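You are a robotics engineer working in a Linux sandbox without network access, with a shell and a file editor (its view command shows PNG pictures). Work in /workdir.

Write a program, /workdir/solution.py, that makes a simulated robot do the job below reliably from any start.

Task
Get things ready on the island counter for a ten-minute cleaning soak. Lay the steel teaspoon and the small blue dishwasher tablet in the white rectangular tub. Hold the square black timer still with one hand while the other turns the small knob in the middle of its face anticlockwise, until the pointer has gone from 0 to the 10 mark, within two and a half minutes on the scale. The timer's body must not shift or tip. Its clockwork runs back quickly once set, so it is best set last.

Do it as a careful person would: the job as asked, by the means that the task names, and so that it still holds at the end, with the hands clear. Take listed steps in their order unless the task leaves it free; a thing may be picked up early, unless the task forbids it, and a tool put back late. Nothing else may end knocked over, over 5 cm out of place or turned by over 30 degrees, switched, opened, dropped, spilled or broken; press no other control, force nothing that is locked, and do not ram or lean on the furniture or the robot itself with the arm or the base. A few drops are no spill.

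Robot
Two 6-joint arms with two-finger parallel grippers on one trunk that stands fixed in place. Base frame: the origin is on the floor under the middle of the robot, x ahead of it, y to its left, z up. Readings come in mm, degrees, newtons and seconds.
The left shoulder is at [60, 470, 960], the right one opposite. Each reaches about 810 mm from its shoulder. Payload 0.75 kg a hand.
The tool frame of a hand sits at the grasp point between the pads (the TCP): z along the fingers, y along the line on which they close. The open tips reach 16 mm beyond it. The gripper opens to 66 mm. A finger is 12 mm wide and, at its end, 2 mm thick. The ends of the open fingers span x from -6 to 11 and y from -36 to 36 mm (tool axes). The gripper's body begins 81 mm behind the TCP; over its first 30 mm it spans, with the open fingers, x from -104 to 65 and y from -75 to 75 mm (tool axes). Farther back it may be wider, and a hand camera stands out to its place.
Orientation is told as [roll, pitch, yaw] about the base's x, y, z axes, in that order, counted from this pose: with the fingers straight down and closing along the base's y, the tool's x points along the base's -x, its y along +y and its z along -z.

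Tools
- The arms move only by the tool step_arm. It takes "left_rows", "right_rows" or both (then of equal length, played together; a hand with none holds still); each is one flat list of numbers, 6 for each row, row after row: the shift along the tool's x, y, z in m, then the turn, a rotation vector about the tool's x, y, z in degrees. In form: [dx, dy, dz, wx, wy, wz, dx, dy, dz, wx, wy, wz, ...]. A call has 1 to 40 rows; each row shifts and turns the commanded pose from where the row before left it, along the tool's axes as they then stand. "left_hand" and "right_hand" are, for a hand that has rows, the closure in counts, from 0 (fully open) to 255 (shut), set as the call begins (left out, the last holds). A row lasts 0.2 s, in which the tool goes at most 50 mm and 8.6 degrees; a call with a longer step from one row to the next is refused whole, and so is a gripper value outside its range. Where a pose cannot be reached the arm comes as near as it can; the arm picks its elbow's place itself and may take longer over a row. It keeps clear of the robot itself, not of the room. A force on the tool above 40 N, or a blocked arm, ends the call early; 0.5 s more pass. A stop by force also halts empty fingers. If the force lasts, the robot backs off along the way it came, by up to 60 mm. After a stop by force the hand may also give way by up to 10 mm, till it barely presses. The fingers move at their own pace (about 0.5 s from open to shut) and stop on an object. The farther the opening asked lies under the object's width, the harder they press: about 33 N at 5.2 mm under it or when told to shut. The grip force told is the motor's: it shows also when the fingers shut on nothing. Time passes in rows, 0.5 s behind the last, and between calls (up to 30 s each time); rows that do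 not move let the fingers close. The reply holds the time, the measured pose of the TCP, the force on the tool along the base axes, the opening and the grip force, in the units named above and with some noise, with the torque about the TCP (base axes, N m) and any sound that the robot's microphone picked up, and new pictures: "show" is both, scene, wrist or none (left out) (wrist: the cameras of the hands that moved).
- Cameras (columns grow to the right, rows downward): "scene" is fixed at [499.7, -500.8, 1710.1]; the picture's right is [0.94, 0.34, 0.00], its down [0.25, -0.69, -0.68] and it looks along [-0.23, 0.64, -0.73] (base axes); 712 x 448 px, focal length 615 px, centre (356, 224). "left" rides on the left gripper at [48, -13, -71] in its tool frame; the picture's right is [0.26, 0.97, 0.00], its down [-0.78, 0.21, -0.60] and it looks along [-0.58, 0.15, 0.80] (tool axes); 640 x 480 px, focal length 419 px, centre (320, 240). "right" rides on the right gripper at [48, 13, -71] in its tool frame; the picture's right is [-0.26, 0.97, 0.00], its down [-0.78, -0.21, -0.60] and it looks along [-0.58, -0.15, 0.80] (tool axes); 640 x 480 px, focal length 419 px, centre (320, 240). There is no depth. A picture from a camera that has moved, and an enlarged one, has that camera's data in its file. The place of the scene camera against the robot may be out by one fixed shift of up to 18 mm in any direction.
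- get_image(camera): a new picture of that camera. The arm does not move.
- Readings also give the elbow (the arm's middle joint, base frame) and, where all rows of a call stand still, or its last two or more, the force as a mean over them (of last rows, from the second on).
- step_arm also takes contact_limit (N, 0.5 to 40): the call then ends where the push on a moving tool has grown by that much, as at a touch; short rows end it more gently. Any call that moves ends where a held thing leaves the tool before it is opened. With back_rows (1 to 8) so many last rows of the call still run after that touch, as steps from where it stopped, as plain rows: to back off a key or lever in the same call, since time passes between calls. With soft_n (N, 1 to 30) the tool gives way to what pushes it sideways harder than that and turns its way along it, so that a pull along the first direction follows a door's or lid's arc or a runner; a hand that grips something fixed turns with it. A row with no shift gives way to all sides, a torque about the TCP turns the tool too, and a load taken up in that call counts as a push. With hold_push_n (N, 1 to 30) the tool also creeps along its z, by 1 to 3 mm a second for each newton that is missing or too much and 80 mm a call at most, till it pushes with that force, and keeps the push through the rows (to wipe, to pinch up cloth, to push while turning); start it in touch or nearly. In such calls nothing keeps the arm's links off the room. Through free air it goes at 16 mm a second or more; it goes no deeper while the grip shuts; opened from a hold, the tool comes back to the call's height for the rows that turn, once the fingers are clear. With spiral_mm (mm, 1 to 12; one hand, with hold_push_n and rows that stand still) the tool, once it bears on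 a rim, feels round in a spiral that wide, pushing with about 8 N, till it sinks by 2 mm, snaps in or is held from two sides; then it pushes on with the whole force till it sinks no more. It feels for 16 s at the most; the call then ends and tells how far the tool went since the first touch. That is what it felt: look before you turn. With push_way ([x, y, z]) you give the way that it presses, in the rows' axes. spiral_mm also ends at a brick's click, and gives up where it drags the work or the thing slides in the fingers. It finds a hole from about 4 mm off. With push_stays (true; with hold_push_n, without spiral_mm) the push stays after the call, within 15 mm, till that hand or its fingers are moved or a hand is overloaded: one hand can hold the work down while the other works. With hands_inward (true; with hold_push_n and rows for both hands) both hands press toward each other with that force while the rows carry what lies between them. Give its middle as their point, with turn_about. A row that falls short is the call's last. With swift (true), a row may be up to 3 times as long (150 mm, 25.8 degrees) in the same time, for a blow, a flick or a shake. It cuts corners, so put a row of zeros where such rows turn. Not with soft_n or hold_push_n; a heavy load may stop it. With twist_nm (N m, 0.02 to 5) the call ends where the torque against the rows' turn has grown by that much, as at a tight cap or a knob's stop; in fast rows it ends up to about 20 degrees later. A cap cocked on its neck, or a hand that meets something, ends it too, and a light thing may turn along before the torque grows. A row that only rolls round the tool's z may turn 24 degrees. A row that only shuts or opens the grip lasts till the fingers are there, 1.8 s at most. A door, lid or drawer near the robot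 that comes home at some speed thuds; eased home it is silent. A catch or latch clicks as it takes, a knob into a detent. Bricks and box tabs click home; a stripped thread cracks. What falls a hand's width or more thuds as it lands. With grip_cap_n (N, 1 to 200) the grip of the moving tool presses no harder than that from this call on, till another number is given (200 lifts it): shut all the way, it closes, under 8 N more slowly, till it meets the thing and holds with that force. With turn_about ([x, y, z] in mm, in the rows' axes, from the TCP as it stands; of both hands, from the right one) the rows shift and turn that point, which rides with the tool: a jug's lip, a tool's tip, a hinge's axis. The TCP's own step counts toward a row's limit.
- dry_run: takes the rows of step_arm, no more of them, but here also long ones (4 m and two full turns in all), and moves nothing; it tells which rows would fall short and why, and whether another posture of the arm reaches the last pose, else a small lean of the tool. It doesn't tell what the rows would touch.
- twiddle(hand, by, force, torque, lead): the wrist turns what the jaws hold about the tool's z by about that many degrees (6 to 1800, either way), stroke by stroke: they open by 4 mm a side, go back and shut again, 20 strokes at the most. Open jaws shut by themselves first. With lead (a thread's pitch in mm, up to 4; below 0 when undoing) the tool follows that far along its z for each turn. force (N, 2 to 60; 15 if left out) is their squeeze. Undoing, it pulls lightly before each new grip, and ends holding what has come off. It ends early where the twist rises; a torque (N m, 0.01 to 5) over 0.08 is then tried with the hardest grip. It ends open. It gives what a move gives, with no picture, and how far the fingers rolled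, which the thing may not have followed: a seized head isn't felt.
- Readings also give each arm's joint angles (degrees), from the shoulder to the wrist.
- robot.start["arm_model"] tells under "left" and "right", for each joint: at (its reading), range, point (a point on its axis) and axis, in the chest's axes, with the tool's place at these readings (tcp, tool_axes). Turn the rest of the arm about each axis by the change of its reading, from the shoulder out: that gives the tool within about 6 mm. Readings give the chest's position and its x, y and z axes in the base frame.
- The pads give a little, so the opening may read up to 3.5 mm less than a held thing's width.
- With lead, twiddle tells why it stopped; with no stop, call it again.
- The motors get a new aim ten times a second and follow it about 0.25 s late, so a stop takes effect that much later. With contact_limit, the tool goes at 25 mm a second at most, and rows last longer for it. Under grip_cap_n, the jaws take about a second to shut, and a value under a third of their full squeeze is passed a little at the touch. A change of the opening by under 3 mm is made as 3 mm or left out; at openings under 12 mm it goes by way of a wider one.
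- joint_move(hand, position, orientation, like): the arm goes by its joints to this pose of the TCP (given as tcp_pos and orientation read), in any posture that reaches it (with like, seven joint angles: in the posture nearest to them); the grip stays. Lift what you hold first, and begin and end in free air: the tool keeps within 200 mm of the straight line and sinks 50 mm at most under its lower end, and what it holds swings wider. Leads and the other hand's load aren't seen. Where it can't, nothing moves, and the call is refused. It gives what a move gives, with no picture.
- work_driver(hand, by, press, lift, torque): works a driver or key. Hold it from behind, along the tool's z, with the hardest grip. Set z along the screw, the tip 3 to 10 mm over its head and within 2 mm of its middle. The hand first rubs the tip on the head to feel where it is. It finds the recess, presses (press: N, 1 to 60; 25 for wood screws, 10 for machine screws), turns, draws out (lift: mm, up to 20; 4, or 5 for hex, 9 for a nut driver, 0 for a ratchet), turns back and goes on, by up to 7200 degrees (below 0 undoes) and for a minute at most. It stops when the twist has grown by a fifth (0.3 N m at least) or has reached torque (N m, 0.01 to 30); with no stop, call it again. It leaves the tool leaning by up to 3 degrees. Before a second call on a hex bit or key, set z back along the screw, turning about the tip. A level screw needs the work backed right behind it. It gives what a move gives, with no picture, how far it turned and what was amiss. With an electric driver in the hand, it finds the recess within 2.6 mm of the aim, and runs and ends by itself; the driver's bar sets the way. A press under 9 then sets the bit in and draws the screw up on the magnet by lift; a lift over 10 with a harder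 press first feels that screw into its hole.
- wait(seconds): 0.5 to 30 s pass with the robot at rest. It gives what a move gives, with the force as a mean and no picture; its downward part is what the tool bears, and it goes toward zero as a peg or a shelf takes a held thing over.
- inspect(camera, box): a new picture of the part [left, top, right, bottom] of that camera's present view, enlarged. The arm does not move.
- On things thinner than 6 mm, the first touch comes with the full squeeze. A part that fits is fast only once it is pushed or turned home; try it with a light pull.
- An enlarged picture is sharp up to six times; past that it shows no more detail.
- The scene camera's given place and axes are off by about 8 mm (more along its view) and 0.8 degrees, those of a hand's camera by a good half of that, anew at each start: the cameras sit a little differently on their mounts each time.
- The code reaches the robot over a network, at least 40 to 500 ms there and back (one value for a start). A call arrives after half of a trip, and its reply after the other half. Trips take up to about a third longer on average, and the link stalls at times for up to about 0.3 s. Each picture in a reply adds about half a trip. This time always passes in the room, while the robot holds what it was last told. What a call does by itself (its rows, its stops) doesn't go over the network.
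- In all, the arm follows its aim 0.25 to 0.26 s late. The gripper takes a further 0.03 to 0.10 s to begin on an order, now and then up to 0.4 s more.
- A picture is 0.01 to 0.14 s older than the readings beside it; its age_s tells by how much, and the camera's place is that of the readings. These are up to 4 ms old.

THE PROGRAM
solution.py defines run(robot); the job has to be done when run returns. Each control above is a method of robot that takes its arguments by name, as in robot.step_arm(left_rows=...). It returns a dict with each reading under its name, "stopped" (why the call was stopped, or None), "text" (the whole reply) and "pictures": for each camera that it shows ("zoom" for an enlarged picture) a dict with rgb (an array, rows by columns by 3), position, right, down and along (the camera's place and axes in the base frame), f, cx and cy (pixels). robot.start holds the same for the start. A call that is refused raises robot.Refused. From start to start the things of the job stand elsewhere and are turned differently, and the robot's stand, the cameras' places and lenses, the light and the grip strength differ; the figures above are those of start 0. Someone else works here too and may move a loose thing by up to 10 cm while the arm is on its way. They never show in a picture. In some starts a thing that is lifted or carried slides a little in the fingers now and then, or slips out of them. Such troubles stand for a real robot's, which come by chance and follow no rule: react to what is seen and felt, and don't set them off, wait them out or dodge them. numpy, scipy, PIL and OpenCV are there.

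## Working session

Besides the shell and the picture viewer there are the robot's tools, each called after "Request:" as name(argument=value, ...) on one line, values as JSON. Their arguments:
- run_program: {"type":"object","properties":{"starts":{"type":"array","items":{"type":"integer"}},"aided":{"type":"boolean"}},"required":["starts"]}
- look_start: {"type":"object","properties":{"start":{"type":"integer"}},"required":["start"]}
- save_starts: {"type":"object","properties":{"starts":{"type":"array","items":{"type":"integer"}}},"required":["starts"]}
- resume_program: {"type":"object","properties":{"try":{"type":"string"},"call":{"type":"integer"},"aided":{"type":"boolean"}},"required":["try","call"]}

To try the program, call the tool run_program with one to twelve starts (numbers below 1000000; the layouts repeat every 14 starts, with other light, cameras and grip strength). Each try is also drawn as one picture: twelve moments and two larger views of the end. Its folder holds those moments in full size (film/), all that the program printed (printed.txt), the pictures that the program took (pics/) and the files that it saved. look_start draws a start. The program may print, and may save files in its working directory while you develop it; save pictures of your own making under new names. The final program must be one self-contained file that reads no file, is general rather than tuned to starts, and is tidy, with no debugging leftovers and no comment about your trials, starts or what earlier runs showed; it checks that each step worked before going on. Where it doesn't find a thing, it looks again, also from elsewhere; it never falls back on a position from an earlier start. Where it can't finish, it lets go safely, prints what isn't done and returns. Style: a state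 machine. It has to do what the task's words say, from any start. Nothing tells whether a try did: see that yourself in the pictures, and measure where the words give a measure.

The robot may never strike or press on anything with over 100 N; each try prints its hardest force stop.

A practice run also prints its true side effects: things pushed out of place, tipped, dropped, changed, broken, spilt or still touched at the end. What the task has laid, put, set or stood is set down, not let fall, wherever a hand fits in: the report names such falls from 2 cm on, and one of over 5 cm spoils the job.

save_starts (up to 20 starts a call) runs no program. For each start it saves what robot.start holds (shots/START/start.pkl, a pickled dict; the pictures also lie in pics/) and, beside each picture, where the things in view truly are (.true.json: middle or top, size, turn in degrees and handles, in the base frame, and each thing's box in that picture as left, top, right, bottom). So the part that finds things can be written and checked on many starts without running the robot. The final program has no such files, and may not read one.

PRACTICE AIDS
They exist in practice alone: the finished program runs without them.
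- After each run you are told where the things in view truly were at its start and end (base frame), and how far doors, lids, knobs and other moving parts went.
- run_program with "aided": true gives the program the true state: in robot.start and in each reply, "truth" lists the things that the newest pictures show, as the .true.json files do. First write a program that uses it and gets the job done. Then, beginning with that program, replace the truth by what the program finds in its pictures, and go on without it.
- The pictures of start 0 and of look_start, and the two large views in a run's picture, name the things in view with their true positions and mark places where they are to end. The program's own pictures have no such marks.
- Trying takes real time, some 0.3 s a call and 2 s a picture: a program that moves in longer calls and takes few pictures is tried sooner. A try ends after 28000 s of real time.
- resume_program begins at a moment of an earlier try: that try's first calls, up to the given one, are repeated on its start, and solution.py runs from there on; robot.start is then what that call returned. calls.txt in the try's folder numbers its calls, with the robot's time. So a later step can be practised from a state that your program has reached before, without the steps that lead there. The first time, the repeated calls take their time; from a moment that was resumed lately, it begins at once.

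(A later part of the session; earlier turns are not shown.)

```bash
cd /workdir && cat src/p5_plan.py
```

```text
# ------------------------------------------------------------------------------------ planning

JOINT_LOW = np.array([-100, -50, 28, -168, 10, -168])
JOINT_HIGH = np.array([110, 66, 150, 168, 120, 168])
EASY, INFEASIBLE = 15.0, 100.0  # costs below which no better plan is sought, and from which none is carried out
FAR = 40.0  # gaps wider than this are all the same to a plan


@functools.cache
def finger_balls(opening):
    """Both fingers as balls (x, y, z, radius) in the tool's frame; the first ten lie at the tips."""
    balls = []
    for z in np.linspace(FINGER_TIP, -70, 11):
        back = np.interp(-z, [-FINGER_TIP, 52, 58, 76], [-3, -28, -20, -19])
        front = np.interp(-z, [-FINGER_TIP, 38, 50, 58, 76], [7, 18, 27, 22, 19])
        inner = opening / 2 + np.interp(-z, [-FINGER_TIP, 56], [0, 7])
        outer = opening / 2 + np.interp(-z, [-FINGER_TIP, 35, 50], [2, 25, 28])
        section = (back, inner), (front, inner), (back, outer), ((back + front) / 2, outer), (front, outer)
        balls += [[x, side * y, z, np.interp(-z, [0, 60], [0, 2])] for side in (-1, 1) for x, y in section]
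    return np.array(balls)


@functools.cache
def body_balls(hand):
    """The gripper's rail, the camera, the motor block and the wrist."""
    y = -14 * SIDE[hand]
    return np.vstack([box_balls([-15, -70, -96], [12, 70, -78], 18, 7), box_balls([30, y - 8, -92], [61, y + 8, -76], 16, 6),
                      box_balls([-98, -16, -130], [-30, 16, -102], 23, 12), [[0, 0, z, 44] for z in (-135, -165, -200)]])


def hand_balls(hand, opening):
    return np.vstack([finger_balls(round(opening)), body_balls(hand)])


def link_balls(hand, joints, tool):
    """Four balls on the upper arm and seven on the forearm."""
    elbow, wrist = elbow_place(hand, joints), tool[..., :3, 3] - HAND * tool[..., :3, 2]
    centres = [SHOULDER[hand] + (elbow - SHOULDER[hand]) * part for part in (0.6, 0.75, 0.9, 1)]
    centres = np.stack(centres + [elbow + (wrist - elbow) * part for part in np.arange(1, 8) / 8], -2)
    return np.concatenate([centres, np.full(centres.shape[:-1] + (1,), 45.0)], -1)


def moved_balls(pose, balls):
    centres = carry(pose, balls[:, :3])
    return np.concatenate([centres, np.broadcast_to(balls[:, 3:], centres.shape[:-1] + (1,))], -1)


def arm_balls(hand, joints, tool, in_hand):
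    return np.concatenate([moved_balls(tool, in_hand), link_balls(hand, joints, tool)], -2)


def shortfall(value, wanted):
    return np.maximum(wanted - value, 0)


def gap_cost(gap, wanted=10.0, least=4.0):
    return shortfall(gap, wanted) ** 2 / wanted + 30 * shortfall(gap, least)


def posture_cost(joints):
    """The cost of sequences of postures (..., k, 6): stretched, singular, beyond a limit or jumping."""
    beyond = (shortfall(joints, JOINT_LOW) + shortfall(JOINT_HIGH, joints)).sum(-1)
    block = np.maximum(np.cos(np.radians(joints[..., 5] - 180)), 0) ** 0.25  # the motor block faces the forearm
    beyond += shortfall(JOINT_HIGH[4] - 28 * block, joints[..., 4])
    cost = (shortfall(joints[..., 2], 50) ** 2 / 50 + shortfall(joints[..., 4], 30) ** 2 / 50
            + (shortfall(140, np.abs(joints[..., [3, 5]])) ** 2).sum(-1) / 400 + (joints[..., 3] / 120) ** 2
            + 20 * beyond)
    return cost.max(-1) + 2 * INFEASIBLE * (np.abs(np.diff(joints, axis=-2)) > 70).any((-1, -2))


def evolve(cheap_cost, dear_cost, low, high, rng, seed=None, size=60, rounds=60):
    """Differential evolution; the dear part of the cost is reckoned only where it can matter."""
    low, high = np.asarray(low, float), np.asarray(high, float)
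    pool = rng.uniform(low, high, (60 * size, len(low)))
    if seed is not None:
        near = seed + (high - low) * rng.normal(size=(2 * size, len(low))) * np.linspace(0, 0.08, 2 * size)[:, None]
        pool = np.vstack([np.clip(near, low, high), pool[:10 * size]])
    costs = cheap_cost(pool)
    chosen = np.argsort(costs)[:6 * size]
    pool, costs = pool[chosen], costs[chosen] + dear_cost(pool[chosen])
    chosen = np.argsort(costs)[:size]
    pool, costs = pool[chosen], costs[chosen]
    for done in range(rounds):
        if costs.min() < 0.5 + 4 * done / rounds or (done > 20 and costs.min() > 8 * INFEASIBLE):
            break
        leaders = pool[rng.choice(np.argsort(costs)[:size // 5], size)]
        pull, stir = rng.uniform(0, 1, (2, size, 1))
        trials = pool + (pull > 0.5) * (leaders - pool) + stir ** 2 * (rng.permutation(pool) - rng.permutation(pool))
        trials = np.clip(np.where(rng.random(pool.shape) < 0.85, trials, pool), low, high)
        trial_costs = cheap_cost(trials)
        hopeful = trial_costs < costs
        if hopeful.any():
            trial_costs[hopeful] += dear_cost(trials[hopeful])
        better = trial_costs < costs
        pool[better], costs[better] = trials[better], trial_costs[better]
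    return pool[costs.argmin()], costs.min()


# A leg is a short motion near a thing: tool poses, the fingers' opening, the things that the hand need not keep
# clear of meanwhile, the points that its camera should see from the first pose, and the extra berth for the timer.
Leg = namedtuple("Leg", "poses opening ignored watched berth", defaults=((), None, 6.0))
# A family of motions: motion(planner, *choices) gives their legs and what speaks against them.
Family = namedtuple("Family", "motion low high size rounds")
Plan = namedtuple("Plan", "cost hand legs family choice")


class Planner:
    """Plans one arm's motions among the things and some balls that stand for the other arm."""

    def __init__(self, belief, hand, balls, rng):
        self.belief, self.hand, self.balls, self.rng = belief, hand, balls, rng
        self.tree = cKDTree(balls[:, :3])

    def thing_gaps(self, cloud, ignored=(), berth=6.0):
        """The least gap between clouds of balls (..., n, 4) and the things."""
        balls = cloud.reshape(-1, 4)
        gaps, lows = np.full(len(balls), FAR), balls[:, 2] - balls[:, 3] - COUNTER
        for name, shape in self.belief.shape.items():
            if name not in ignored:
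                pose = self.belief.pose(name)
                near = np.flatnonzero(lows < shape.balls[:, 2].max() + FAR)
                near = near[length(balls[near, :2] - pose[:2, 3]) < length(shape.balls[:, :2]).max() + FAR + balls[near, 3]]
                gap = shape.gap(carry(undo(pose), balls[near, :3])) - balls[near, 3] - berth * (name == "timer")
                gaps[near] = np.minimum(gaps[near], gap)
        return gaps.reshape(cloud.shape[:-1]).min(-1)

    def gaps(self, joints, tool, in_hand, ignored=(), berth=6.0):
        """The arm's least gaps: to the things, the counter and the trunk, and to the other arm."""
        balls = arm_balls(self.hand, joints, tool, in_hand)
        heights = balls[..., 2] - balls[..., 3] - COUNTER
        heights[..., :len(in_hand)] += np.interp(in_hand[:, 2], [-30, 5], [0, 12])  # the tips may touch down
        room = np.minimum(heights, balls[..., 0] - balls[..., 3] + 100).min(-1)
        some = np.concatenate([balls[..., :-14:3, :], balls[..., -14:, :]], -2)  # all the large ones
        distance, nearest = self.tree.query(some[..., :3], distance_upper_bound=FAR + 90)
        apart = (distance - some[..., 3] - np.r_[self.balls[:, 3], 0][nearest]).min(-1)
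        return np.minimum(room, self.thing_gaps(balls, ignored, berth)), np.minimum(apart, FAR)

    def framing_cost(self, leg):
        """How far the watched points lie outside the part of the picture above the fingers."""
        seen = carry(undo(leg.poses[:, 0] @ self.belief.mount(self.hand)), leg.watched)
        across, down = np.moveaxis(seen[..., :2] / np.maximum(seen[..., 2:], 5), -1, 0)
        outside = shortfall(0.55, np.abs(across)) + shortfall(down, -0.4) + shortfall(0.15, down)
        return np.minimum(100 * outside.mean(-1), 30)

    def hiding_cost(self, leg):
        """How deep the lines of sight to the watched points cut through other things."""
        eye = (leg.poses[:, 0] @ self.belief.mount(self.hand))[:, None, None, :3, 3]
        rays = leg.watched[:, :, None] + (eye - leg.watched[:, :, None]) * np.linspace(0.1, 0.9, 17)[:, None]
        gaps = self.thing_gaps(np.concatenate([rays, 0 * rays[..., :1]], -1), leg.ignored, 0)
        return np.minimum(shortfall(gaps, 6) ** 2, 30).mean(-1)

    def cheap_cost(self, family, choices):
        legs, cost = family.motion(self, *choices.T)
        postures = [self.belief.joints(self.hand, leg.poses) for leg in legs]
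        for leg, joints in zip(legs, postures):
            cost = cost + posture_cost(joints) + (0 if leg.watched is None else self.framing_cost(leg))
        return cost + (length(postures[-1][:, 0] - postures[0][:, 0]) / 70) ** 2

    def dear_cost(self, family, choices):
        cost = 0
        for leg in family.motion(self, *choices.T)[0]:
            room, apart = self.gaps(self.belief.joints(self.hand, leg.poses), leg.poses,
                                    hand_balls(self.hand, leg.opening), leg.ignored, leg.berth)
            cost = cost + gap_cost(room.min(-1)) + gap_cost(apart.min(-1), 35, 18) / 3
            cost = cost + (0 if leg.watched is None else self.hiding_cost(leg))
        return cost

    def plan(self, family, choice):
        cost = self.cheap_cost(family, choice[None]) + self.dear_cost(family, choice[None])
        legs = [leg._replace(poses=leg.poses[0]) for leg in family.motion(self, *choice[:, None])[0]]
        return Plan(cost[0], self.hand, legs, family, choice)

    def best(self, family, seed=None, searches=3):
        """The best motion of a family; the search is repeated while it comes out neither easy nor hopeless."""
        costs = functools.partial(self.cheap_cost, family), functools.partial(self.dear_cost, family)
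        found = []
        while not found or (len(found) < searches and EASY < min(cost for _, cost in found) < 3 * INFEASIBLE):
            found.append(evolve(*costs, family.low, family.high, self.rng, seed, family.size, family.rounds))
        return self.plan(family, min(found, key=lambda entry: entry[1])[0])

    def revised(self, plan):
        """The same plan for what is known now; if that has made it worse, a better one near it."""
        same = self.plan(plan.family, plan.choice)
        if same.cost < plan.cost + 5:
            return same._replace(cost=min(same.cost, plan.cost))
        return self.best(plan.family, plan.choice, 1)

    def swept(self, plan):
        """The balls that this arm passes through in a plan."""
        return np.vstack([arm_balls(self.hand, self.belief.joints(self.hand, leg.poses), leg.poses,
                                    hand_balls(self.hand, leg.opening)).reshape(-1, 4) for leg in plan.legs])

    def route(self, start, goal, in_hand, loaded=False):
        """A way through free air as a list of postures, or None. With a load it stays low over the counter."""
        parts = np.linspace(0, 1, 11)[1:, None]
        ends = np.array([start, goal])
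        end_tools = self.belief.tool(self.hand, ends)
        end_gaps = np.minimum(*self.gaps(ends, end_tools, in_hand))

        def ways(choices):
            vias = start + (goal - start) * np.array([[1 / 3], [2 / 3]]) + choices.reshape(-1, 2, 6)
            corners = np.concatenate([np.broadcast_to(start, vias[:, :1].shape), vias,
                                      np.broadcast_to(goal, vias[:, :1].shape)], 1)
            return (corners[:, :-1, None] + np.diff(corners, axis=1)[:, :, None] * parts).reshape(len(vias), -1, 6)

        def cheap_cost(choices):
            joints = ways(choices)
            places = self.belief.tool(self.hand, joints)[..., :3, 3]
            beyond = (shortfall(joints, np.minimum(JOINT_LOW, ends.min(0)))
                      + shortfall(np.maximum(JOINT_HIGH, ends.max(0)), joints)).sum(-1).max(-1)
            detour = length(np.diff(places, axis=1)).sum(1) - length(places[:, -1] - places[:, 0])
            cost = 20 * beyond + (choices ** 2).sum(1) / 1500 + detour / 100
            if loaded:
                inside = min(self.belief.inside_counter(end_tools[:, :3, 3]).min(), 50)
                cost += (shortfall(end_tools[:, 2, 3].max(), places[..., 2]) / 15
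                         + shortfall(self.belief.inside_counter(places), inside) / 4).mean(1)
            return cost

        def dear_cost(choices):
            joints = ways(choices)
            tools = self.belief.tool(self.hand, joints)
            gaps = np.minimum(*self.gaps(joints, tools, in_hand))
            gone = length(tools[..., None, :3, 3] - end_tools[:, :3, 3]) + length(joints[..., None, :] - ends)
            wanted = np.minimum((end_gaps + 0.25 * gone).min(-1), 30)
            return (shortfall(gaps, wanted) ** 2 / 10
                    + 20 * shortfall(gaps, np.minimum(0.6 * wanted, wanted) - 1)).max(-1)

        choice = np.zeros(12)
        cost = dear_cost(choice[None])[0] + loaded * cheap_cost(choice[None])[0]
        for room in ((25, 20, 25, 30, 30, 20), (50, 40, 50, 60, 50, 40), (60, 50, 60, 90, 60, 60)):
            if cost > (25 if choice.any() else 2):
                reach = np.tile(room, 2)
                choice, cost = evolve(cheap_cost, dear_cost, -reach, reach, self.rng, choice, size=30, rounds=30)
        return ways(choice[None])[0] if cost < INFEASIBLE else None


# ------------------------------------------------------------------------- families of motions

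def bearing(hand, points):
    """The horizontal direction from a shoulder to some points."""
    away = points - SHOULDER[hand]
    return np.degrees(np.arctan2(away[..., 1], away[..., 0]))


def lowering(hand, pose, point, lean, tilt, height):
    """Poses from above down to `pose`; higher up they lean towards the shoulder about `point`."""
    way, parts = unit((SHOULDER[hand] - point) * [1, 1, 0]), np.array([1, 0.7, 0.35, 0])[:, None, None]
    turns = turn_matrix((np.cross(Z, way) * tilt[:, None] * parts).reshape(-1, 3)).reshape(4, -1, 3, 3)
    raised = frame(turns, point + (Z + way * lean[:, None]) * height * parts) @ frame(origin=-point)
    return np.swapaxes(raised @ pose, 0, 1)


def in_tub(planner, name, a, b):
    """A site to set things down at gives, for two choices from -1 to 1, a point and what speaks against it."""
    return carry(planner.belief.pose("tub"), np.column_stack([70 * a, 42 * b, TUB_WALL + 0 * a])), 0


def on_counter(taker):
    """A free site on the counter, well within the reach of the hand that is to take the thing from there."""
    def site(planner, name, a, b):
        points = np.column_stack([500 + 220 * a, 300 * b, COUNTER + 0 * a])
        room = planner.thing_gaps(moved_balls(frame(origin=points), np.array([[0, 0, 30, 30], [0, 0, 160, 75]])), [name])
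        return points, (gap_cost(planner.belief.inside_counter(points), 60, 40) + gap_cost(room, FAR, -FAR) / 2
                        + (shortfall(560, length(points - SHOULDER[taker])) / 40) ** 2)

    return site


def transferring(name, shape, site, with_pick=True, grasp=None):
    """Pick a small thing up and set it down at a site; `grasp` holds the first four choices if they are settled."""
    most_roll, quarter_turn, wide, narrow = (12, 180, 30, 16) if name == "spoon" else (5, 90, 52, 43)

    def motion(planner, along, quarter, pitch, roll, pick_lean, pick_tilt, a, b, heading, tip_x, tip_y, fall, lean, tilt):
        x, height = (np.interp(along, np.linspace(-1, 1, len(shape.spine)), values) for values in shape.spine.T)
        hand, point, yaw = planner.hand, shift(x, 0, height), 90 * quarter // quarter_turn * quarter_turn
        depth = (height - 1 - 5 * np.abs(np.sin(np.radians(pitch)))) / np.cos(np.radians(pitch))
        tool = (point @ spin("z", yaw) @ spin("x", roll) @ spin("y", pitch) @ POINTING_DOWN
                @ shift(-2, 0, np.minimum(depth, 14) - FINGER_TIP))
        floor, cost = site(planner, name, a, b)
        laid = point @ spin("z", bearing(hand, floor) + heading) @ spin("x", tip_x) @ spin("y", tip_y)
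        laid = laid @ spin("z", -yaw) @ undo(point)
        lowest = np.minimum((carry(laid, shape.balls[:, :3])[..., 2] - shape.balls[:, 3]).min(-1),
                            carry(laid @ tool, finger_balls(narrow)[:10, :3])[..., 2].min(-1))
        laid = frame(origin=floor + Z * (fall - lowest)[:, None]) @ laid
        put = lowering(hand, laid, (laid @ point)[:, :3, 3], lean, tilt, 88)
        legs = [Leg(put @ tool[:, None], narrow, [name])]
        cost = (cost + gap_cost(planner.thing_gaps(moved_balls(put, shape.balls), [name]).min(-1), 17, 9)
                + (pitch / 35) ** 2 + (roll / most_roll) ** 2 + along ** 2 + ((fall - lowest) / 5) ** 2
                + (tip_x ** 2 + tip_y ** 2) / 15 ** 2 + (pick_tilt ** 2 + tilt ** 2) / 30 ** 2
                + (pick_lean ** 2 + lean ** 2) / 2 + 1.5 * (yaw % 180 > 0))
        if with_pick:
            start = planner.belief.pose(name)
            pinched = (start @ point)[:, :3, 3]
            pick = lowering(hand, start, pinched, pick_lean, pick_tilt, 70)
            legs.insert(0, Leg(pick @ tool[:, None], wide, [name], pinched[:, None]))
            cost = cost + gap_cost(planner.thing_gaps(moved_balls(pick[:, :3], shape.balls), [name]).min(-1), 6, 0)
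        return legs, cost

    low = np.array([-1, 0, -55, -most_roll, -0.8, -15, -1, -1, -200, -25, -25, 0, 0, 0], float)
    high = np.array([1, 3.99, 55, most_roll, 1.2, 25, 1, 1, 200, 25, 25, 15, 1, 25], float)
    if grasp is not None:
        low[:4] = high[:4] = grasp
    return Family(motion, low, high, 100, 120)


def sliding(goal, slack):
    """Pinch the tub's wall and slide the tub to a place, or to within `slack` mm of it."""
    def motion(planner, wall, along, flip, pitch, roll, lean, back, dx, dy, yaw):
        belief, long = planner.belief, wall // 1 % 2
        start, end = belief.place("tub"), goal + np.column_stack([dx, dy, yaw])
        end[:, 2] += start[2] - goal[2] + wrap(goal[2] - start[2], 180)
        places = start + (end - start)[:, None] * np.array([0, 0.35, 0.7, 1])[:, None]
        tubs = lying(places)
        point = spin("z", wall // 1 * 90 - 90) @ shift(along * (47 + 30 * long), 63 + 30 * (1 - long), TUB[2] - 13)
        tool = point @ spin("z", flip // 1 * 180) @ spin("x", roll) @ spin("y", pitch) @ POINTING_DOWN @ shift(-2, 0, -8)
        pinched = (tubs @ point[:, None])[..., :3, 3]
        down, up = (lowering(planner.hand, tubs[:, k] @ tool, pinched[:, k], way, 0 * way, 55) for k, way in ((0, lean), (3, back)))
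        moving = ["tub", *belief.contents()]
        gaps = planner.thing_gaps(moved_balls(tubs, belief.shape["tub"].balls), moving)
        room = planner.thing_gaps(moved_balls(tubs[:, 3], belief.shape["tub"].balls), moving + ["timer"])
        rising = carry(undo(tubs[:, 3, None]) @ up, finger_balls(30)[:60, :3])
        cost = ((dx ** 2 + dy ** 2) / 12 ** 2 + (yaw / 8) ** 2 + (pitch / 35) ** 2 + (roll / 4) ** 2 + along ** 2
                + (lean ** 2 + back ** 2) / 2 + gap_cost((gaps + shortfall(gaps[:, :1], 12) * [1, 1, 0.7, 0.3]).min(-1))
                + gap_cost(belief.inside_counter(end) + shortfall(belief.inside_counter(start), 55), 55, 48)
                + gap_cost(tub_gap(rising.reshape(-1, 3)).reshape(len(end), -1).min(-1), 8) + gap_cost(room, FAR, 0) / 3)
        return [Leg(down, 30), Leg(tubs[:, 1:] @ tool[:, None], 30, moving), Leg(up, 30, moving)], cost

    off = slack * np.array([1, 1, 0.45])
    return Family(motion, [0, -1, 0, -55, -8, 0, 0, *-off], [3.99, 1, 1.99, 55, 8, 1, 1, *off], 60, 50)


def timer_between(poses):
    """The stretch of the tool's y that the timer fills between the pads, and how far the pads are off its faces."""
    pads = carry(poses, np.array([[x, 0, z] for x in (-3, 7) for z in np.linspace(FINGER_TIP, -15, 14)]))
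    way, bevel = poses[:, None, :3, 1], TIMER_BEVEL
    ends = [(face - pads[..., 2]) / way[..., 2] for face in (-bevel, bevel - TIMER_DEPTH)]
    first, last = (box_gap((pads + way * end[..., None])[..., :2], 98 - bevel, TIMER_CORNER - bevel) for end in ends)
    crossing = ends[0] + (ends[1] - ends[0]) * first / (first - last + 1e-9)
    ends = np.array([np.where(first < 0, ends[0], crossing), np.where(last < 0, ends[1], crossing)])
    inside = (first < 0) | (last < 0)
    return (np.where(inside, ends, 99).min((0, 2)) - bevel, np.where(inside, ends, -99).max((0, 2)) + bevel,
            np.maximum(first.min(1), last.min(1)))


def holding():
    """Pinch the timer's rim from both faces."""
    def motion(planner, around, skew, tilt, flip, lean):
        turn, dial = np.radians(around), planner.belief.pose("timer") @ DIAL
        radius = 98 / (np.abs(np.cos(turn)) ** 6.5 + np.abs(np.sin(turn)) ** 6.5) ** (1 / 6.5)
        grip = (spin("z", around) @ shift(0, radius - 12 - 20 * np.abs(np.tan(np.radians(tilt))), -DIAL[0, 3])
                @ spin("z", skew) @ spin("x", 90 + tilt) @ spin("z", flip // 1 * 180) @ shift(-2, 0, 8 - FINGER_TIP))
        low, high, off = timer_between(grip)
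        poses = (dial @ grip @ shift(y=(low + high) / 2))[:, None] @ shift(z=[-70, -40, -20, 0])
        poses[:, 0, :3, 3] += lean[:, None] * unit(SHOULDER[planner.hand] - poses[:, 0, :3, 3])
        cost = (skew / 30) ** 2 + (tilt / 6) ** 2 + np.cos(turn) + 1 + (lean / 30) ** 2 + 5 * shortfall(-4, off)
        return [Leg(poses, FULL_OPENING, berth=0)], cost

    return Family(motion, [-125, -55, -28, 0, 0], [125, 55, 28, 1.99, 45], 60, 30)


def scale_points(angles):
    """Points just off the timer's face, in the dial's frame, over the pointer as it stands at these angles."""
    return pointer_points(angles, [33])[:, 0] + 5 * Z


def turning(stroke):
    """Pinch the knob across its axis and swing the hand about that axis.

    The first three poses lead to the knob, from one that shows the pointer."""
    def motion(planner, around, slant, nod):
        dial, mount = planner.belief.pose("timer") @ DIAL, camera_mount(planner.hand)
        grip = spin("z", around) @ shift(z=14.5) @ spin("y", slant) @ POINTING_DOWN @ shift(-2, 0, 8 - FINGER_TIP)
        back = unit(Z - 1.5 * grip[:, :3, 2])
        near = frame(origin=25 * back) @ grip
        camera = frame(origin=60 * back) @ grip @ mount @ spin("x", nod)
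        far = camera @ undo(mount)
        steps = [(0, far), (0, near), *((part, grip) for part in np.linspace(0, 1, 5)),
                 (1, near), (1, far), (0.5, far), (0.5, near)]
        poses = np.stack([spin("z", stroke * part) @ pose for part, pose in steps], 1)
        watched = np.broadcast_to(carry(dial, scale_points([0, 35, 70])), (len(grip), 3, 3))
        cost = (slant / 40) ** 2 + (nod / 25) ** 2 + 20 * shortfall(unit(camera[:, :3, 3])[:, 2], 0.5)
        return [Leg(dial @ poses, 46, (), watched, 0)], cost

    return Family(motion, [-200, -78, -10], [200, 78, 35], 60, 30)


def viewing(points, distance, height, tried=(), facing=np.eye(3)):
    """Look at some points from about this distance, no lower than this, and from elsewhere than the places tried.

    They show best from along the z of the axes `facing`."""
    def motion(planner, azimuth, slope, away, roll, pan, tilt):
        middle = points.mean(0)
        camera = (frame(facing, middle) @ spin("z", bearing(planner.hand, middle) + azimuth) @ spin("y", 180 - slope)
                  @ shift(z=-away * distance) @ spin("z", roll - azimuth - 90) @ spin("y", pan) @ spin("x", tilt))
        tool = camera @ undo(planner.belief.mount(planner.hand))
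        cost = (slope / 35) ** 2 + ((away - 1) / 0.25) ** 2 + ((pan ** 2 + tilt ** 2) / 20 ** 2)
        cost = cost + shortfall(tool[:, 2, 3], COUNTER + height) / 2
        for place in tried:
            cost = cost + shortfall(length(camera[:, :3, 3] - place), 0.6 * distance) / 5
        return [Leg(tool[:, None], FULL_OPENING, (), np.broadcast_to(points, (len(tool),) + points.shape))], cost

    return Family(motion, [-180, 0, 0.7, -200, -25, -20], [180, 60, 1.8, 200, 25, 15], 40, 25)
```

```bash
cd /workdir && cat src/p6_arms.py src/p7_skills.py
```

```text
# ---------------------------------------------------------------------------------------- arms

STRETCHED = 45.0  # the elbow's angle below which the force reading is mostly friction


class Halted(Exception):
    """A motion could not be made, or ended early."""


def sag_and_play(hand, joints):
    """A joint comes to rest within a band about its command: the band's middle and half its width."""
    nudged = joints[..., None, :] + np.vstack([np.zeros(6), np.eye(6)])
    hand_middle = carry(forward(hand, nudged), np.array([[-8, 0, -135]]))[..., 0, 2]
    energy = 9.81e-3 * (0.83 * elbow_place(hand, nudged)[..., 2] + 1.28 * hand_middle)
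    torque = (energy[..., :1] - energy[..., 1:]) / np.radians(1)
    return ([0, 0.3, -0.9, 0, -0.15, 0] + torque * [0, 0.145, 0.33, 0.42, 0.65, 0.6],
            [0.14, 0.4, 0.33, 0.18, 0.2, 0.19] + np.abs(torque) * [0, 0.1, 0, 0, 0, 0])


def closure(opening):
    return round(255 * (1 - opening / FULL_OPENING))


def stride(poses):
    """The lengths of the steps between tool poses, with turns counted as 5.5 mm a degree."""
    steps = undo(poses[:-1]) @ poses[1:]
    return np.maximum(length(steps[:, :3, 3]), 5.5 * length(turn_vector(steps)))


class Arms:
    """Moves the arms along lists of postures, making up for the sag and the play of their joints."""

    def __init__(self, robot):
        self.robot, self.reading = robot, robot.start
        self.command = {hand: forward(hand, self.joints(hand)) for hand in SIDE}
        self.adrift = set(SIDE)  # hands whose commanded pose is known only roughly, as it is after a stop
        self.bias = {hand: np.zeros((3, 6)) for hand in SIDE}  # for joints that go down, stand, or go up

    def joints(self, hand):
        return np.delete(np.array(self.reading[f"{hand}_joint angles"], float), 2)

    def opening(self, hand):
        return float(self.reading[f"{hand}_opening"])

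    def time(self):
        return float(self.reading["time_s"])

    def wait(self, seconds):
        self.reading = self.robot.wait(seconds=float(np.clip(seconds, 0.5, 30)))

    def centred(self, hand, joints):
        """The command that holds a posture without straining against the joints' friction."""
        return forward(hand, joints - sag_and_play(hand, joints)[0] + self.bias[hand][[0, 2]].mean(0))

    def note(self, commands):
        """Keep track of the commanded poses after a call; a stop sets them to about the measured ones."""
        for hand, pose in commands.items():
            self.command[hand] = forward(hand, self.joints(hand)) if self.reading["stopped"] else pose
        if self.reading["stopped"]:
            self.adrift |= set(commands)
            raise Halted(self.reading["stopped"])

    def anchor(self, hand):
        """Give a hand that is adrift an absolute command, so that the rows that follow start from a known pose."""
        if hand in self.adrift:
            joints = self.joints(hand)
            pose = self.centred(hand, joints)
            angles = Rotation.from_matrix((pose @ POINTING_DOWN)[:3, :3]).as_euler("xyz", degrees=True)
            with contextlib.suppress(self.robot.Refused):
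                self.reading = self.robot.joint_move(hand=hand, position=pose[:3, 3].tolist(),
                                                     orientation=angles.tolist(), like=np.insert(joints, 2, 0).tolist())
                self.adrift.remove(hand)
                self.note({hand: pose})

    def send(self, aims, **options):
        """Play lists of commanded poses, one list for each hand that moves."""
        count = max(len(poses) for poses in aims.values())
        aims = {hand: list(poses) + [poses[-1]] * (count - len(poses)) for hand, poses in aims.items()}
        for first in range(0, count, 40):
            parts, rows = {hand: poses[first:first + 40] for hand, poses in aims.items()}, {}
            for hand, part in parts.items():
                steps = undo(np.array([self.command[hand], *part[:-1]])) @ part
                rows[f"{hand}_rows"] = np.hstack([steps[:, :3, 3] / 1000, turn_vector(steps)]).ravel().tolist()
            try:
                self.reading = self.robot.step_arm(**rows, **options)
            except self.robot.Refused as refusal:
                raise Halted(str(refusal)) from refusal
            self.note({hand: part[-1] for hand, part in parts.items()})

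    def aims(self, hand, postures, pace):
        """Commanded poses that take an arm through some postures, and the way that each joint goes last."""
        postures = np.vstack([self.joints(hand), postures])
        postures = np.vstack([postures[:1], *(np.linspace(a, b, 7)[1:] for a, b in zip(postures, postures[1:]))])
        strides = np.maximum(stride(forward(hand, postures)), 4 * np.abs(np.diff(postures, axis=0)).max(1))
        gone = np.r_[0, np.cumsum(strides + 1e-6)]
        count = int(np.ceil(gone[-1] / pace)) + 1
        speeds = np.minimum(np.minimum(np.arange(1, count + 1) / 2, np.arange(count, 0, -1) / 3), 1)
        marks = np.r_[0, np.cumsum(speeds)] / speeds.sum() * gone[-1]
        rows = np.column_stack([np.interp(marks, gone, angles) for angles in postures.T])
        ways = np.zeros((count + 1, 6))
        for k, step in enumerate(np.diff(rows, axis=0)):
            ways[k + 1] = np.clip(ways[k] + step / 0.06, -1, 1)
        middle, half = sag_and_play(hand, rows)
        bias = self.bias[hand][np.round(ways).astype(int) + 1, np.arange(6)]
        poses = forward(hand, rows - middle + half * ways + bias)[1:]
        poses = np.array([self.command[hand], *poses, poses[-1], poses[-1], self.centred(hand, rows[-1])])
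        aims = [blend(a, b, np.linspace(0, 1, 2 + int(size / 46))[1:])
                for a, b, size in zip(poses, poses[1:], stride(poses))]
        return np.concatenate(aims), np.round(ways[-1]).astype(int)

    def follow(self, paths, pace=36, free=True, resumes=3, **options):
        """Go through postures at `pace` mm a row. In free air, what is missed at the end is learnt from."""
        planned = {hand: self.aims(hand, postures, pace) for hand, postures in paths.items()}
        try:
            self.send({hand: aims for hand, (aims, _) in planned.items()}, **options)
        except Halted as reason:  # in a stretched arm the joints' friction alone can read as too much force
            if not (resumes and "force" in str(reason) and any(self.joints(hand)[2] < STRETCHED for hand in paths)):
                raise
            rest = {hand: way[length(way - self.joints(hand)).argmin():] for hand, way in paths.items()}
            self.follow(rest, 0.75 * pace, free, resumes - 1, **options)
            return
        for hand, (_, ways) in planned.items():
            missed = paths[hand][-1] - self.joints(hand)
            if free and np.abs(missed).max() > 6:
                raise Halted(f"the {hand} arm fell short")
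            if free and np.abs(missed).max() < 1.8 and hand not in self.adrift:  # else it has not come to rest
                self.bias[hand][ways + 1, np.arange(6)] += 0.5 * np.clip(missed, -0.6, 0.6) * (ways != 0)
                self.bias[hand] = np.clip(self.bias[hand], -0.8, 0.8)

    def grip(self, hand, opening, force=200.0):
        """Move the fingers, and return the opening that they come to."""
        self.send({hand: [self.command[hand]]}, grip_cap_n=force, **{f"{hand}_hand": closure(opening)})
        return self.opening(hand)

    def picture(self, hand):
        self.send({hand: [self.command[hand]]}, show="wrist")
        return View(hand, self.reading["pictures"][hand], self.joints(hand), self.opening(hand))


# -------------------------------------------------------------------------------------- skills

PARK = np.array([10.0, -5, 45, 0, 100, 0])
SURVEY = np.array([[40.0, -15, 65, -34, 113, -93], [21, -15, 82, 59, 51, 127],
                   [46, 10, 41, 12, 57, 135], [55, -9, 52, -7, 73, 147]])  # high postures that overlook the counter


class Worker:
    """Arms and eyes together: motions told in true poses, and looking."""

    def __init__(self, robot):
        self.arms, self.eyes = Arms(robot), Eyes()
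        self.rng = np.random.default_rng(0)
        self.load = {}  # what a hand carries, as balls in its tool frame
        self.way_in = {}  # the leg by which a hand has come among the things

    @property
    def belief(self):
        return self.eyes.belief

    def tool(self, hand):
        return self.belief.tool(hand, self.arms.joints(hand))

    def in_hand(self, hand, opening=FULL_OPENING):
        """The hand and its load as balls, with the fingers no wider than now."""
        balls = hand_balls(hand, min(opening, self.arms.opening(hand)))
        return np.vstack([self.load[hand], balls]) if hand in self.load else balls

    def balls(self, hand, joints=None):
        joints = self.arms.joints(hand) if joints is None else joints
        return arm_balls(hand, joints, self.belief.tool(hand, joints), self.in_hand(hand))

    def planner(self, hand, balls=None, belief=None):
        """A planner for this arm; unless balls are given for the other arm, that one is at work or will be parked."""
        if balls is None:
            balls = self.balls(OTHER[hand], None if OTHER[hand] in self.way_in else PARK)
        return Planner(belief or self.belief, hand, balls, self.rng)

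    def best_plan(self, family, hands, enough, searches=3, belief=None):
        """The best plan of the first hand, unless that costs more than `enough` and the second has a better one."""
        plans = []
        for hand in hands:
            if not plans or plans[0].cost > enough:
                plans.append(self.planner(hand, belief=belief).best(family, searches=searches))
        return min(plans, key=lambda plan: plan.cost)

    def travel(self, hand, joints, opening=None):
        """Go to a posture through free air. Empty fingers narrow to `opening` on the way, or widen to it on arrival."""
        loaded, now = hand in self.load, self.arms.opening(hand)
        opening = now if loaded or opening is None else opening
        way = self.planner(hand, self.balls(OTHER[hand])).route(self.arms.joints(hand), joints,
                                                                self.in_hand(hand, opening), loaded)
        if way is None:
            raise Halted(f"there is no free way for the {hand} arm")
        fingers = {f"{hand}_hand": closure(opening)} if opening < now - 2 else {}
        self.arms.follow({hand: way}, 25 if loaded else 36, **fingers)
        self.arms.anchor(hand)
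        if opening > now + 2:
            self.arms.grip(hand, opening)

    def reach(self, hand, leg):
        self.travel(hand, self.belief.joints(hand, leg.poses[0]), leg.opening)

    def park(self, hand):
        if hand not in self.way_in and np.abs(self.arms.joints(hand) - PARK).max() > 3:
            self.travel(hand, PARK)

    def glide(self, hand, poses, pace=14, **options):
        """Go through some poses on straight lines."""
        poses = [self.tool(hand), *poses]
        poses = np.concatenate([blend(a, b, [0.25, 0.5, 0.75, 1]) for a, b in zip(poses, poses[1:])])
        self.arms.follow({hand: self.belief.joints(hand, poses)}, pace, **options)

    def miss(self, hand, pose):
        """How far the tool is off a pose, along that pose's axes."""
        return np.abs((undo(pose) @ self.tool(hand))[:3, 3])

    def enter(self, hand, leg, tolerance):
        """Go along a leg, and correct the tool's place till it is about within a tolerance along each of its axes."""
        self.way_in[hand], goal = leg, leg.poses[-1]
        self.glide(hand, leg.poses[1:])
        for leniency in (1, 1.2, 1.5, 2):
            if (self.miss(hand, goal) < leniency * np.asarray(tolerance)).all() or self.miss(hand, goal).max() > 10:
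                break
            self.glide(hand, [goal])
        if (self.miss(hand, goal) > 2 * np.asarray(tolerance) + 2).any():
            raise Halted(f"the {hand} hand does not get to its place")

    def pinch(self, hand, force, least, most):
        """Close the fingers, and make sure that they stop on something of the right width."""
        if not least <= self.arms.grip(hand, 0, force) <= most:
            raise Halted(f"the {hand} hand has missed its hold")

    def withdraw(self, hand, pace=16):
        """Let go, unless the hand carries something, and go back out by the way in."""
        if hand in self.way_in:
            leg = self.way_in.pop(hand)
            depth = length(leg.poses[:, :3, 3] - self.tool(hand)[:3, 3]).argmin()
            if hand not in self.load and self.arms.opening(hand) < leg.opening - 3:
                self.arms.grip(hand, leg.opening)
                depth = len(leg.poses) - 1
            self.glide(hand, self.tool(hand) @ undo(leg.poses[depth]) @ leg.poses[depth::-1], pace, free=False)

    def view(self, hand):
        view, other = self.arms.picture(hand), OTHER[hand]
        tool, corners = self.tool(other), np.vstack([np.eye(3), -np.eye(3)]) * 1.3
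        links = link_balls(other, self.arms.joints(other), tool)
        parts = [links[:4], links[3:], moved_balls(tool, body_balls(other)),
                 moved_balls(tool, finger_balls(round(self.arms.opening(other))))]
        parts += [moved_balls(self.tool(holder), load) for holder, load in self.load.items()]
        view.blockers = [(part[:, None, :3] + part[:, None, 3:] * corners).reshape(-1, 3) for part in parts]
        return view

    def survey(self, stray=0.0):
        """Pictures of the whole counter by both hands, the widest ones first; the postures may stray a little."""
        views = {}
        for hand in ("right", "left"):
            self.park(OTHER[hand])
            for k, joints in enumerate(SURVEY + self.rng.uniform(-stray, stray, SURVEY.shape) * [1, 0, 1, 2, 2, 4]):
                self.travel(hand, joints, FULL_OPENING)
                views[-k, hand] = self.view(hand)
        return [views[key] for key in sorted(views)]

    def peer(self, family, hands):
        """Take a picture with whichever of these hands has the best view of the family, if any has one."""
        plan = self.best_plan(family, hands, 6, 1)
        if plan.cost >= INFEASIBLE:
            return None
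        self.park(OTHER[plan.hand])
        self.reach(plan.hand, plan.legs[0])
        return self.view(plan.hand)
```

```bash
cd /workdir && cat src/p8_job.py
```

```text
# ----------------------------------------------------------------------------------------- job

STEPS = {"stock": "finding the things", "spoon": "laying the teaspoon in the tub", "tablet": "laying the tablet in the tub",
         "tub": "sliding the tub back to its place", "timer": "setting the timer to ten minutes"}
MOST_TRIES, MOST_HALTS, MOST_STATES = 9, 12, 250
GRIPS = {"spoon": (22, 1.5, 13), "tablet": (14, 11, 39), "tub": (20, 0.5, 9),  # force, least and greatest width
         "timer": (12, 39, 54), "knob": (26, 18, 28)}
EASY_REACH = 635.0  # the tub is easy to fill when its middle is this near a shoulder
LEEWAY, TWIST = 45.0, 25.0  # the tub may be left this far from where it stood, and turned so much
MARK, TOLERANCE = 60.0, 15.0  # the pointer's angle at ten minutes, and two and a half minutes
WOUND, RUN_BACK = 69.0, 1.05  # it is wound to this angle, as it runs back so far a second while the hands withdraw
STROKES = (72, 42, 32, 24)  # how far the hand swings for each grip on the knob, by the room that it has

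TimerPlan = namedtuple("TimerPlan", "cost turn hold stroke")


class Job(Worker):
    """The state machine: each state is a method that does one step, checks it, and returns the next state."""

    def __init__(self, robot):
        super().__init__(robot)
        self.tries = dict.fromkeys(STEPS, 0)
        self.doubted = {}  # things that have to be looked for, and about where
        self.unmoved = set()  # things that a second look has found in their place
        self.home = None  # where the tub belongs
        self.slid = self.drawn = self.relayed = self.timer_set = False
        self.target = self.lie = self.site = self.plan = self.hold = self.stroke = None
        self.setting = 0.0, 0.0  # the pointer's angle, and when it stood there

    def run(self):
        state, halts = self.unfold, 0
        for _ in range(MOST_STATES):
            try:
                state = state()
            except Halted as reason:
                print(f"Halted: {reason}")
                halts += 1
                state = self.recover if halts < MOST_HALTS else self.finish
            if state is None:
                return
        self.finish()

    # ---- choosing, recovering and ending

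    def pending(self):
        if self.home is None:
            return ["stock", "spoon", "tablet", "timer"]
        off = self.belief.place("tub") - self.home
        return ([name for name in ("spoon", "tablet") if name not in self.belief.contents()]
                + ["tub"] * bool(length(off[:2]) > LEEWAY or abs(wrap(off[2], 180)) > TWIST) + ["timer"] * (not self.timer_set))

    def choose(self):
        if self.doubted:
            return self.seek
        if self.load:
            return self.carry_over
        step = next((step for step in self.pending() if self.tries[step] < MOST_TRIES), None)
        if step is None or (self.home is None and step != "stock"):
            return self.finish
        self.target = step
        self.tries[step] += 1
        if step in SHAPES and step not in self.belief.shape:
            self.doubt(step)
            return self.search
        return {"stock": self.take_stock, "tub": self.plan_return, "timer": self.plan_timer}.get(step, self.plan_transfer)

    def recover(self):
        """Get the hands back into free air, and have another look at whatever they may have disturbed."""
        slipped = [hand for hand in self.load if not self.holds(hand)]
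        for hand in slipped:
            self.unload(hand)
        for hand in list(self.way_in)[::-1]:
            self.withdraw(hand)
        self.unmoved.clear()
        if not slipped:
            for name in {*HULLS, self.target} & set(self.belief.shape):
                self.doubt(name)
        return self.choose

    def finish(self):
        """Leave nothing in the hands, and tell what is not done."""
        for hand in [*self.load, *list(self.way_in)[::-1]]:
            with contextlib.suppress(Halted):
                if hand in self.load:
                    tool = self.tool(hand)
                    self.glide(hand, [shift(z=COUNTER + 10 - tool[2, 3]) @ tool], 5, free=False, resumes=0, contact_limit=15)
            with contextlib.suppress(Halted):
                if self.load.pop(hand, None) is not None:
                    self.way_in[hand] = Leg(shift(z=[70, 0]) @ self.tool(hand), self.arms.opening(hand) + 12)
                self.withdraw(hand)
        undone = [STEPS[step] for step in self.pending()]
        print("Not done: " + "; ".join(undone) if undone else "The spoon and the tablet are in the tub, and the timer is set.")

    # ---- finding the things

    def unfold(self):
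        ways = {hand: np.array([self.arms.joints(hand) + [0, -12, 0, 0, -8, 0], PARK]) for hand in SIDE}
        self.arms.follow(ways, free=False)
        for hand in SIDE:
            self.arms.anchor(hand)
        return self.choose

    def take_stock(self):
        self.eyes = Eyes()
        views = self.survey(0 if self.tries["stock"] == 1 else 5)
        for hand in SIDE:
            self.eyes.calibrate_mount([view for view in views if view.hand == hand])
        if not self.eyes.calibrate_arms(views):
            self.tries["stock"] += 1
            return self.choose
        for name in ("tablet", "spoon"):
            self.eyes.locate(views, name, *WORK_AREA)
        self.belief.counter, self.home = self.eyes.counter_edges(views), self.belief.place("tub")
        return self.choose

    def doubt(self, name, clue=None):
        self.doubted[name] = self.belief.place(name)[:2] if clue is None else clue[:2]

    def next_doubt(self):
        return min(self.doubted, key=list(SHAPES).index)

    def confirms(self, hand, name):
        """Look from where the hand is; tells whether this thing is in its place and no large one is plainly gone."""
        for other, fit in self.eyes.review(self.view(hand), name).items():
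            seen = fit.good or (other in HULLS and fit.hits >= max(15, 0.7 * fit.probes))
            gone = other in HULLS and fit.probes >= 50 and fit.hits < 0.35 * fit.probes
            if other not in self.unmoved and (gone or (other == name and not seen)):
                self.doubt(other)
        return not self.doubted

    def seek(self):
        """Look for a doubted thing about its last place, from up to three sides."""
        name = self.next_doubt()
        clue, before = self.doubted[name], self.belief.place(name)
        corners = np.array([[x, y, 0] for x in (-1, 1) for y in (-1, 1)])
        if name == "tub" or (name != "timer" and self.belief.within_tub(clue)):
            points = carry(self.belief.pose("tub"), corners * [50, 25, 0] + TUB_WALL * Z)
        else:
            points = corners * 45 + [*clue, COUNTER + (TIMER_SIDE + 20 if name == "timer" else 10)]
        hands = list(self.load) or sorted(SIDE, key=lambda hand: length(self.tool(hand)[:3, 3] - points.mean(0)))
        views = []
        for distance in (320, 350, 350) if name in HULLS else (230, 280, 320):
            tried = [self.belief.camera(view)[:3, 3] for view in views]
            view = self.peer(viewing(points, distance, 240 if name == "timer" else 110, tried), hands)
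            if view:
                views.append(view)
                fit = self.eyes.review(view, name).get(name)
                if (fit and fit.good and fit.hits > 40) or self.eyes.find(views, name, clue - 130, clue + 130):
                    return self.found(name, before)
        return self.search

    def search(self):
        """Look for a doubted thing all over the counter."""
        name = self.next_doubt()
        before, views = self.belief.place(name), self.survey(5)
        for view in views:
            self.eyes.review(view)
        if self.eyes.find(views, name, *WORK_AREA):
            return self.found(name, before)
        if name in HULLS:
            return self.finish
        del self.doubted[name]
        self.belief.forget(name)
        self.tries[name] += 4
        return self.choose

    def found(self, name, before):
        del self.doubted[name]
        moved = self.belief.place(name) - before
        if length(moved[:2]) < 8:
            self.unmoved.add(name)
        elif name == "tub":
            for thing in self.belief.contents():
                self.belief.forget(thing)
                self.doubt(thing, self.belief.place("tub"))
            if not self.slid:  # someone else has given it a new place
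                self.home, self.drawn = self.home + moved, False
        self.slid &= name != "tub"
        return self.choose

    # ---- the spoon and the tablet

    def transfer_plan(self, site, hands, belief=None):
        return self.best_plan(transferring(self.target, self.lie, site), hands, EASY, 1 if belief else 3, belief)

    def plan_transfer(self):
        """Go straight into the tub if that is easy; else draw the tub nearer, or move the thing to a better place."""
        tub, self.lie, self.site = self.belief.place("tub"), self.belief.shape[self.target], in_tub
        reaches = {hand: length(SHOULDER[hand][:2] - tub[:2]) for hand in SIDE}
        placer = min(reaches, key=reaches.get)
        hands = [placer] + [OTHER[placer]] * bool(reaches[OTHER[placer]] < EASY_REACH + 60)
        too_far = reaches[placer] - EASY_REACH
        self.plan = self.transfer_plan(in_tub, hands) if too_far < 70 or self.drawn else None
        if too_far > 15 and not self.drawn and (self.plan is None or self.plan.cost > 25):
            self.drawn, way = True, unit(SHOULDER[placer][:2] - tub[:2])
            return self.start_slide(self.slide_plan(tub + np.r_[too_far * way, 0]))
        if self.plan.cost > 25 and not self.relayed:
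            relay = self.transfer_plan(on_counter(placer), [OTHER[placer], placer])
            if relay.cost + 25 < self.plan.cost:
                self.plan, self.site = relay, on_counter(placer)
        if self.plan.cost < INFEASIBLE:
            return self.approach
        self.tries[self.target] += 2
        return self.make_room(tub, 60, lambda belief: self.transfer_plan(in_tub, hands, belief).cost, INFEASIBLE)

    def approach(self):
        """Bring the hand before the thing, and make sure that the thing is where the plan has it."""
        hand = self.plan.hand
        self.park(OTHER[hand])
        self.reach(hand, self.plan.legs[0])
        self.belief.loosen(self.target, 2)
        if not self.confirms(hand, self.target):
            return self.choose
        return self.proceed(self.slide_tub if self.target == "tub" else self.pick, self.approach)

    def proceed(self, onwards, again):
        """Fit the plan to the latest look: go on if it still starts about where the hand is, else come anew."""
        hand = self.plan.hand
        self.plan = self.planner(hand).revised(self.plan)
        if self.plan.cost >= INFEASIBLE:
            return self.choose
        return onwards if stride(np.array([self.tool(hand), self.plan.legs[0].poses[0]]))[0] < 20 else again

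    def holds(self, hand):
        return self.arms.opening(hand) >= GRIPS[self.target][1]

    def unload(self, hand):
        del self.load[hand]
        self.doubt(self.target, self.tool(hand)[:3, 3])

    def pick(self):
        name, hand, leg = self.target, self.plan.hand, self.plan.legs[0]
        self.enter(hand, leg, [3, 2.5, 3])
        self.pinch(hand, *GRIPS[name])
        self.load[hand] = moved_balls(undo(self.tool(hand)) @ self.belief.pose(name), self.lie.balls)
        self.belief.forget(name)
        self.unmoved.discard(name)
        self.plan = self.plan._replace(family=transferring(name, self.lie, self.site, False, self.plan.choice[:4]))
        self.withdraw(hand)
        return self.carry_over

    def carry_over(self):
        """Take the thing to its site; if the tub is now out of this grasp's reach, to the counter instead."""
        hand = self.plan.hand
        self.plan = self.planner(hand).revised(self.plan)
        if self.plan.cost >= INFEASIBLE:
            self.site = on_counter(hand)
            self.plan = self.planner(hand).best(transferring(self.target, self.lie, self.site, False, self.plan.choice[:4]))
        if self.plan.cost >= INFEASIBLE:
            return self.finish
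        if self.holds(hand):
            self.reach(hand, self.plan.legs[0])
        if not self.holds(hand):
            raise Halted(f"the {self.target} has slipped out")
        if not self.confirms(hand, "tub" if self.site is in_tub else None):
            return self.choose
        return self.proceed(self.lay, self.carry_over)

    def lay(self):
        hand = self.plan.hand
        self.enter(hand, self.plan.legs[0], [4, 4, 4])
        self.unload(hand)
        self.withdraw(hand)
        self.relayed = self.site is not in_tub
        self.unmoved.clear()
        return self.choose

    # ---- the tub

    def slide_plan(self, goal, slack=45.0):
        family, ends = sliding(goal, slack), np.array([goal, self.belief.place("tub")])[:, :2]
        hands = sorted(SIDE, key=lambda hand: length(ends - SHOULDER[hand][:2]).max())
        return self.best_plan(family, hands, 3 * EASY)

    def make_room(self, centre, radius, cost_of, to_beat):
        """Slide the tub to that place about a centre at which the next step costs least, if that helps."""
        best = to_beat - EASY, None
        for angle, twist in itertools.product(range(0, 360, 45), (0, 5 - TWIST, TWIST - 5)):
            trial = self.belief.copy()
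            trial.state[SLOTS["tub"]] = goal = centre + radius * spin("z", angle)[:3, 0] + twist * Z
            cost = cost_of(trial) + abs(twist) / 10 if self.belief.inside_counter(goal) > 55 else np.inf
            if cost < best[0]:
                slide = self.slide_plan(goal, 0.5)
                best = min(best, (cost + slide.cost, slide), key=lambda entry: entry[0])
        return self.start_slide(best[1]) if best[1] else self.choose

    def start_slide(self, plan):
        self.target, self.plan = "tub", plan
        return self.approach if plan.cost < INFEASIBLE else self.choose

    def plan_return(self):
        return self.start_slide(self.slide_plan(self.home, 28))

    def slide_tub(self):
        hand, (down, along, up) = self.plan.hand, self.plan.legs
        self.enter(hand, down, [3, 2, 3])
        self.pinch(hand, *GRIPS["tub"])
        start, self.slid, self.way_in[hand] = self.tool(hand), True, up
        self.glide(hand, shift(z=1) @ along.poses, 12, free=False)
        for name in ["tub", *self.belief.contents()]:
            self.belief.displace(name, self.tool(hand) @ undo(start), 5)
        self.doubt("tub")
        self.withdraw(hand)
        return self.choose

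    # ---- the timer

    def timer_plan(self, belief):
        plans = []
        for extra, stroke in enumerate(STROKES):
            for hand in SIDE:
                planner = self.planner(hand, belief=belief)
                turn = planner.best(turning(stroke), searches=1)
                if turn.cost < INFEASIBLE:
                    hold = self.planner(OTHER[hand], planner.swept(turn), belief).best(holding())
                    plans.append(TimerPlan(turn.cost + hold.cost + 10 * extra, turn, hold, stroke))
            if any(plan.cost < EASY + 10 * extra for plan in plans):
                break
        return min(plans, key=lambda plan: plan.cost, default=TimerPlan(np.inf, None, None, None))

    def plan_timer(self):
        if "timer" not in self.unmoved:
            self.doubt("timer")
            return self.choose
        cost, self.plan, self.hold, self.stroke = self.timer_plan(self.belief)
        if cost < INFEASIBLE:
            return self.hold_timer
        self.tries["timer"] += 1
        return self.make_room(self.home, LEEWAY - 6, lambda belief: self.timer_plan(belief).cost, INFEASIBLE + EASY)

    def hold_timer(self):
        holder, turner = self.hold.hand, self.plan.hand
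        self.park(turner)
        for plan in (self.hold, self.plan):
            self.reach(plan.hand, plan.legs[0])
        if self.tries["timer"] < MOST_TRIES - 3:
            self.unmoved.discard("timer")
        if not (self.confirms(turner, "timer") and self.confirms(holder, None)):
            return self.choose
        self.hold = self.planner(holder, self.planner(turner).swept(self.plan)).revised(self.hold)
        if self.hold.cost >= INFEASIBLE:
            return self.choose
        self.enter(holder, self.hold.legs[0], [3, 0.8, 3])
        self.pinch(holder, *GRIPS["timer"])
        self.belief.loosen("timer", 1.2)
        return self.turn_knob

    def pointer(self):
        angle, then = self.setting
        return max(0.0, angle - RUN_BACK * (self.arms.time() - then))

    def read_pointer(self, view):
        self.eyes.review(view)
        angle = self.eyes.pointer(view)
        if angle is not None:
            self.setting = angle, self.arms.time()
        return angle is not None

    def turn_knob(self):
        """One stroke: pinch the knob, swing it on as far as is wanted or possible, and let it go."""
        hand = self.plan.hand
        self.read_pointer(self.view(hand))
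        self.plan = self.planner(hand).revised(self.plan)
        if self.plan.cost >= INFEASIBLE:
            raise Halted("the knob is out of reach")
        leg, dial = self.plan.legs[0], self.belief.pose("timer") @ DIAL
        self.enter(hand, leg._replace(poses=leg.poses[:3]), [1.5, 1, 1.5])
        self.pinch(hand, *GRIPS["knob"])
        angle = self.pointer()
        swing = float(np.clip(WOUND - angle, 0, self.stroke))
        turns = dial @ spin("z", np.linspace(0, swing, 7)) @ undo(dial)
        self.glide(hand, turns[1:] @ leg.poses[2], 22, free=False)
        self.arms.grip(hand, leg.opening)
        self.setting = angle + swing, self.arms.time() - 0.7
        if angle + swing > WOUND - 5:
            self.withdraw(hand, 20)
            return self.check_pointer
        self.glide(hand, turns[::-2] @ leg.poses[1], 32)
        return self.turn_knob

    def check_pointer(self):
        hand = self.plan.hand
        if not self.read_pointer(self.view(hand)):
            dial = self.belief.pose("timer") @ DIAL
            sight = viewing(carry(dial, scale_points([MARK - 30, MARK + 10])), 170, 60, facing=dial[:3, :3])
            self.read_pointer(self.peer(sight, [hand]) or self.view(hand))
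        if self.pointer() > MARK - 6:
            return self.let_go
        self.tries["timer"] += 1
        if self.tries["timer"] > MOST_TRIES:
            return self.let_go
        self.reach(hand, self.plan.legs[0])
        return self.turn_knob

    def let_go(self):
        self.withdraw(self.hold.hand, 20)
        self.read_pointer(self.view(self.plan.hand))
        if self.pointer() > MARK + 8:
            self.arms.wait((self.pointer() - MARK - 4) / RUN_BACK)
        self.timer_set = abs(self.pointer() - MARK) < TOLERANCE - 3
        return self.finish if self.timer_set else self.choose


def run(robot):
    Job(robot).run()
```

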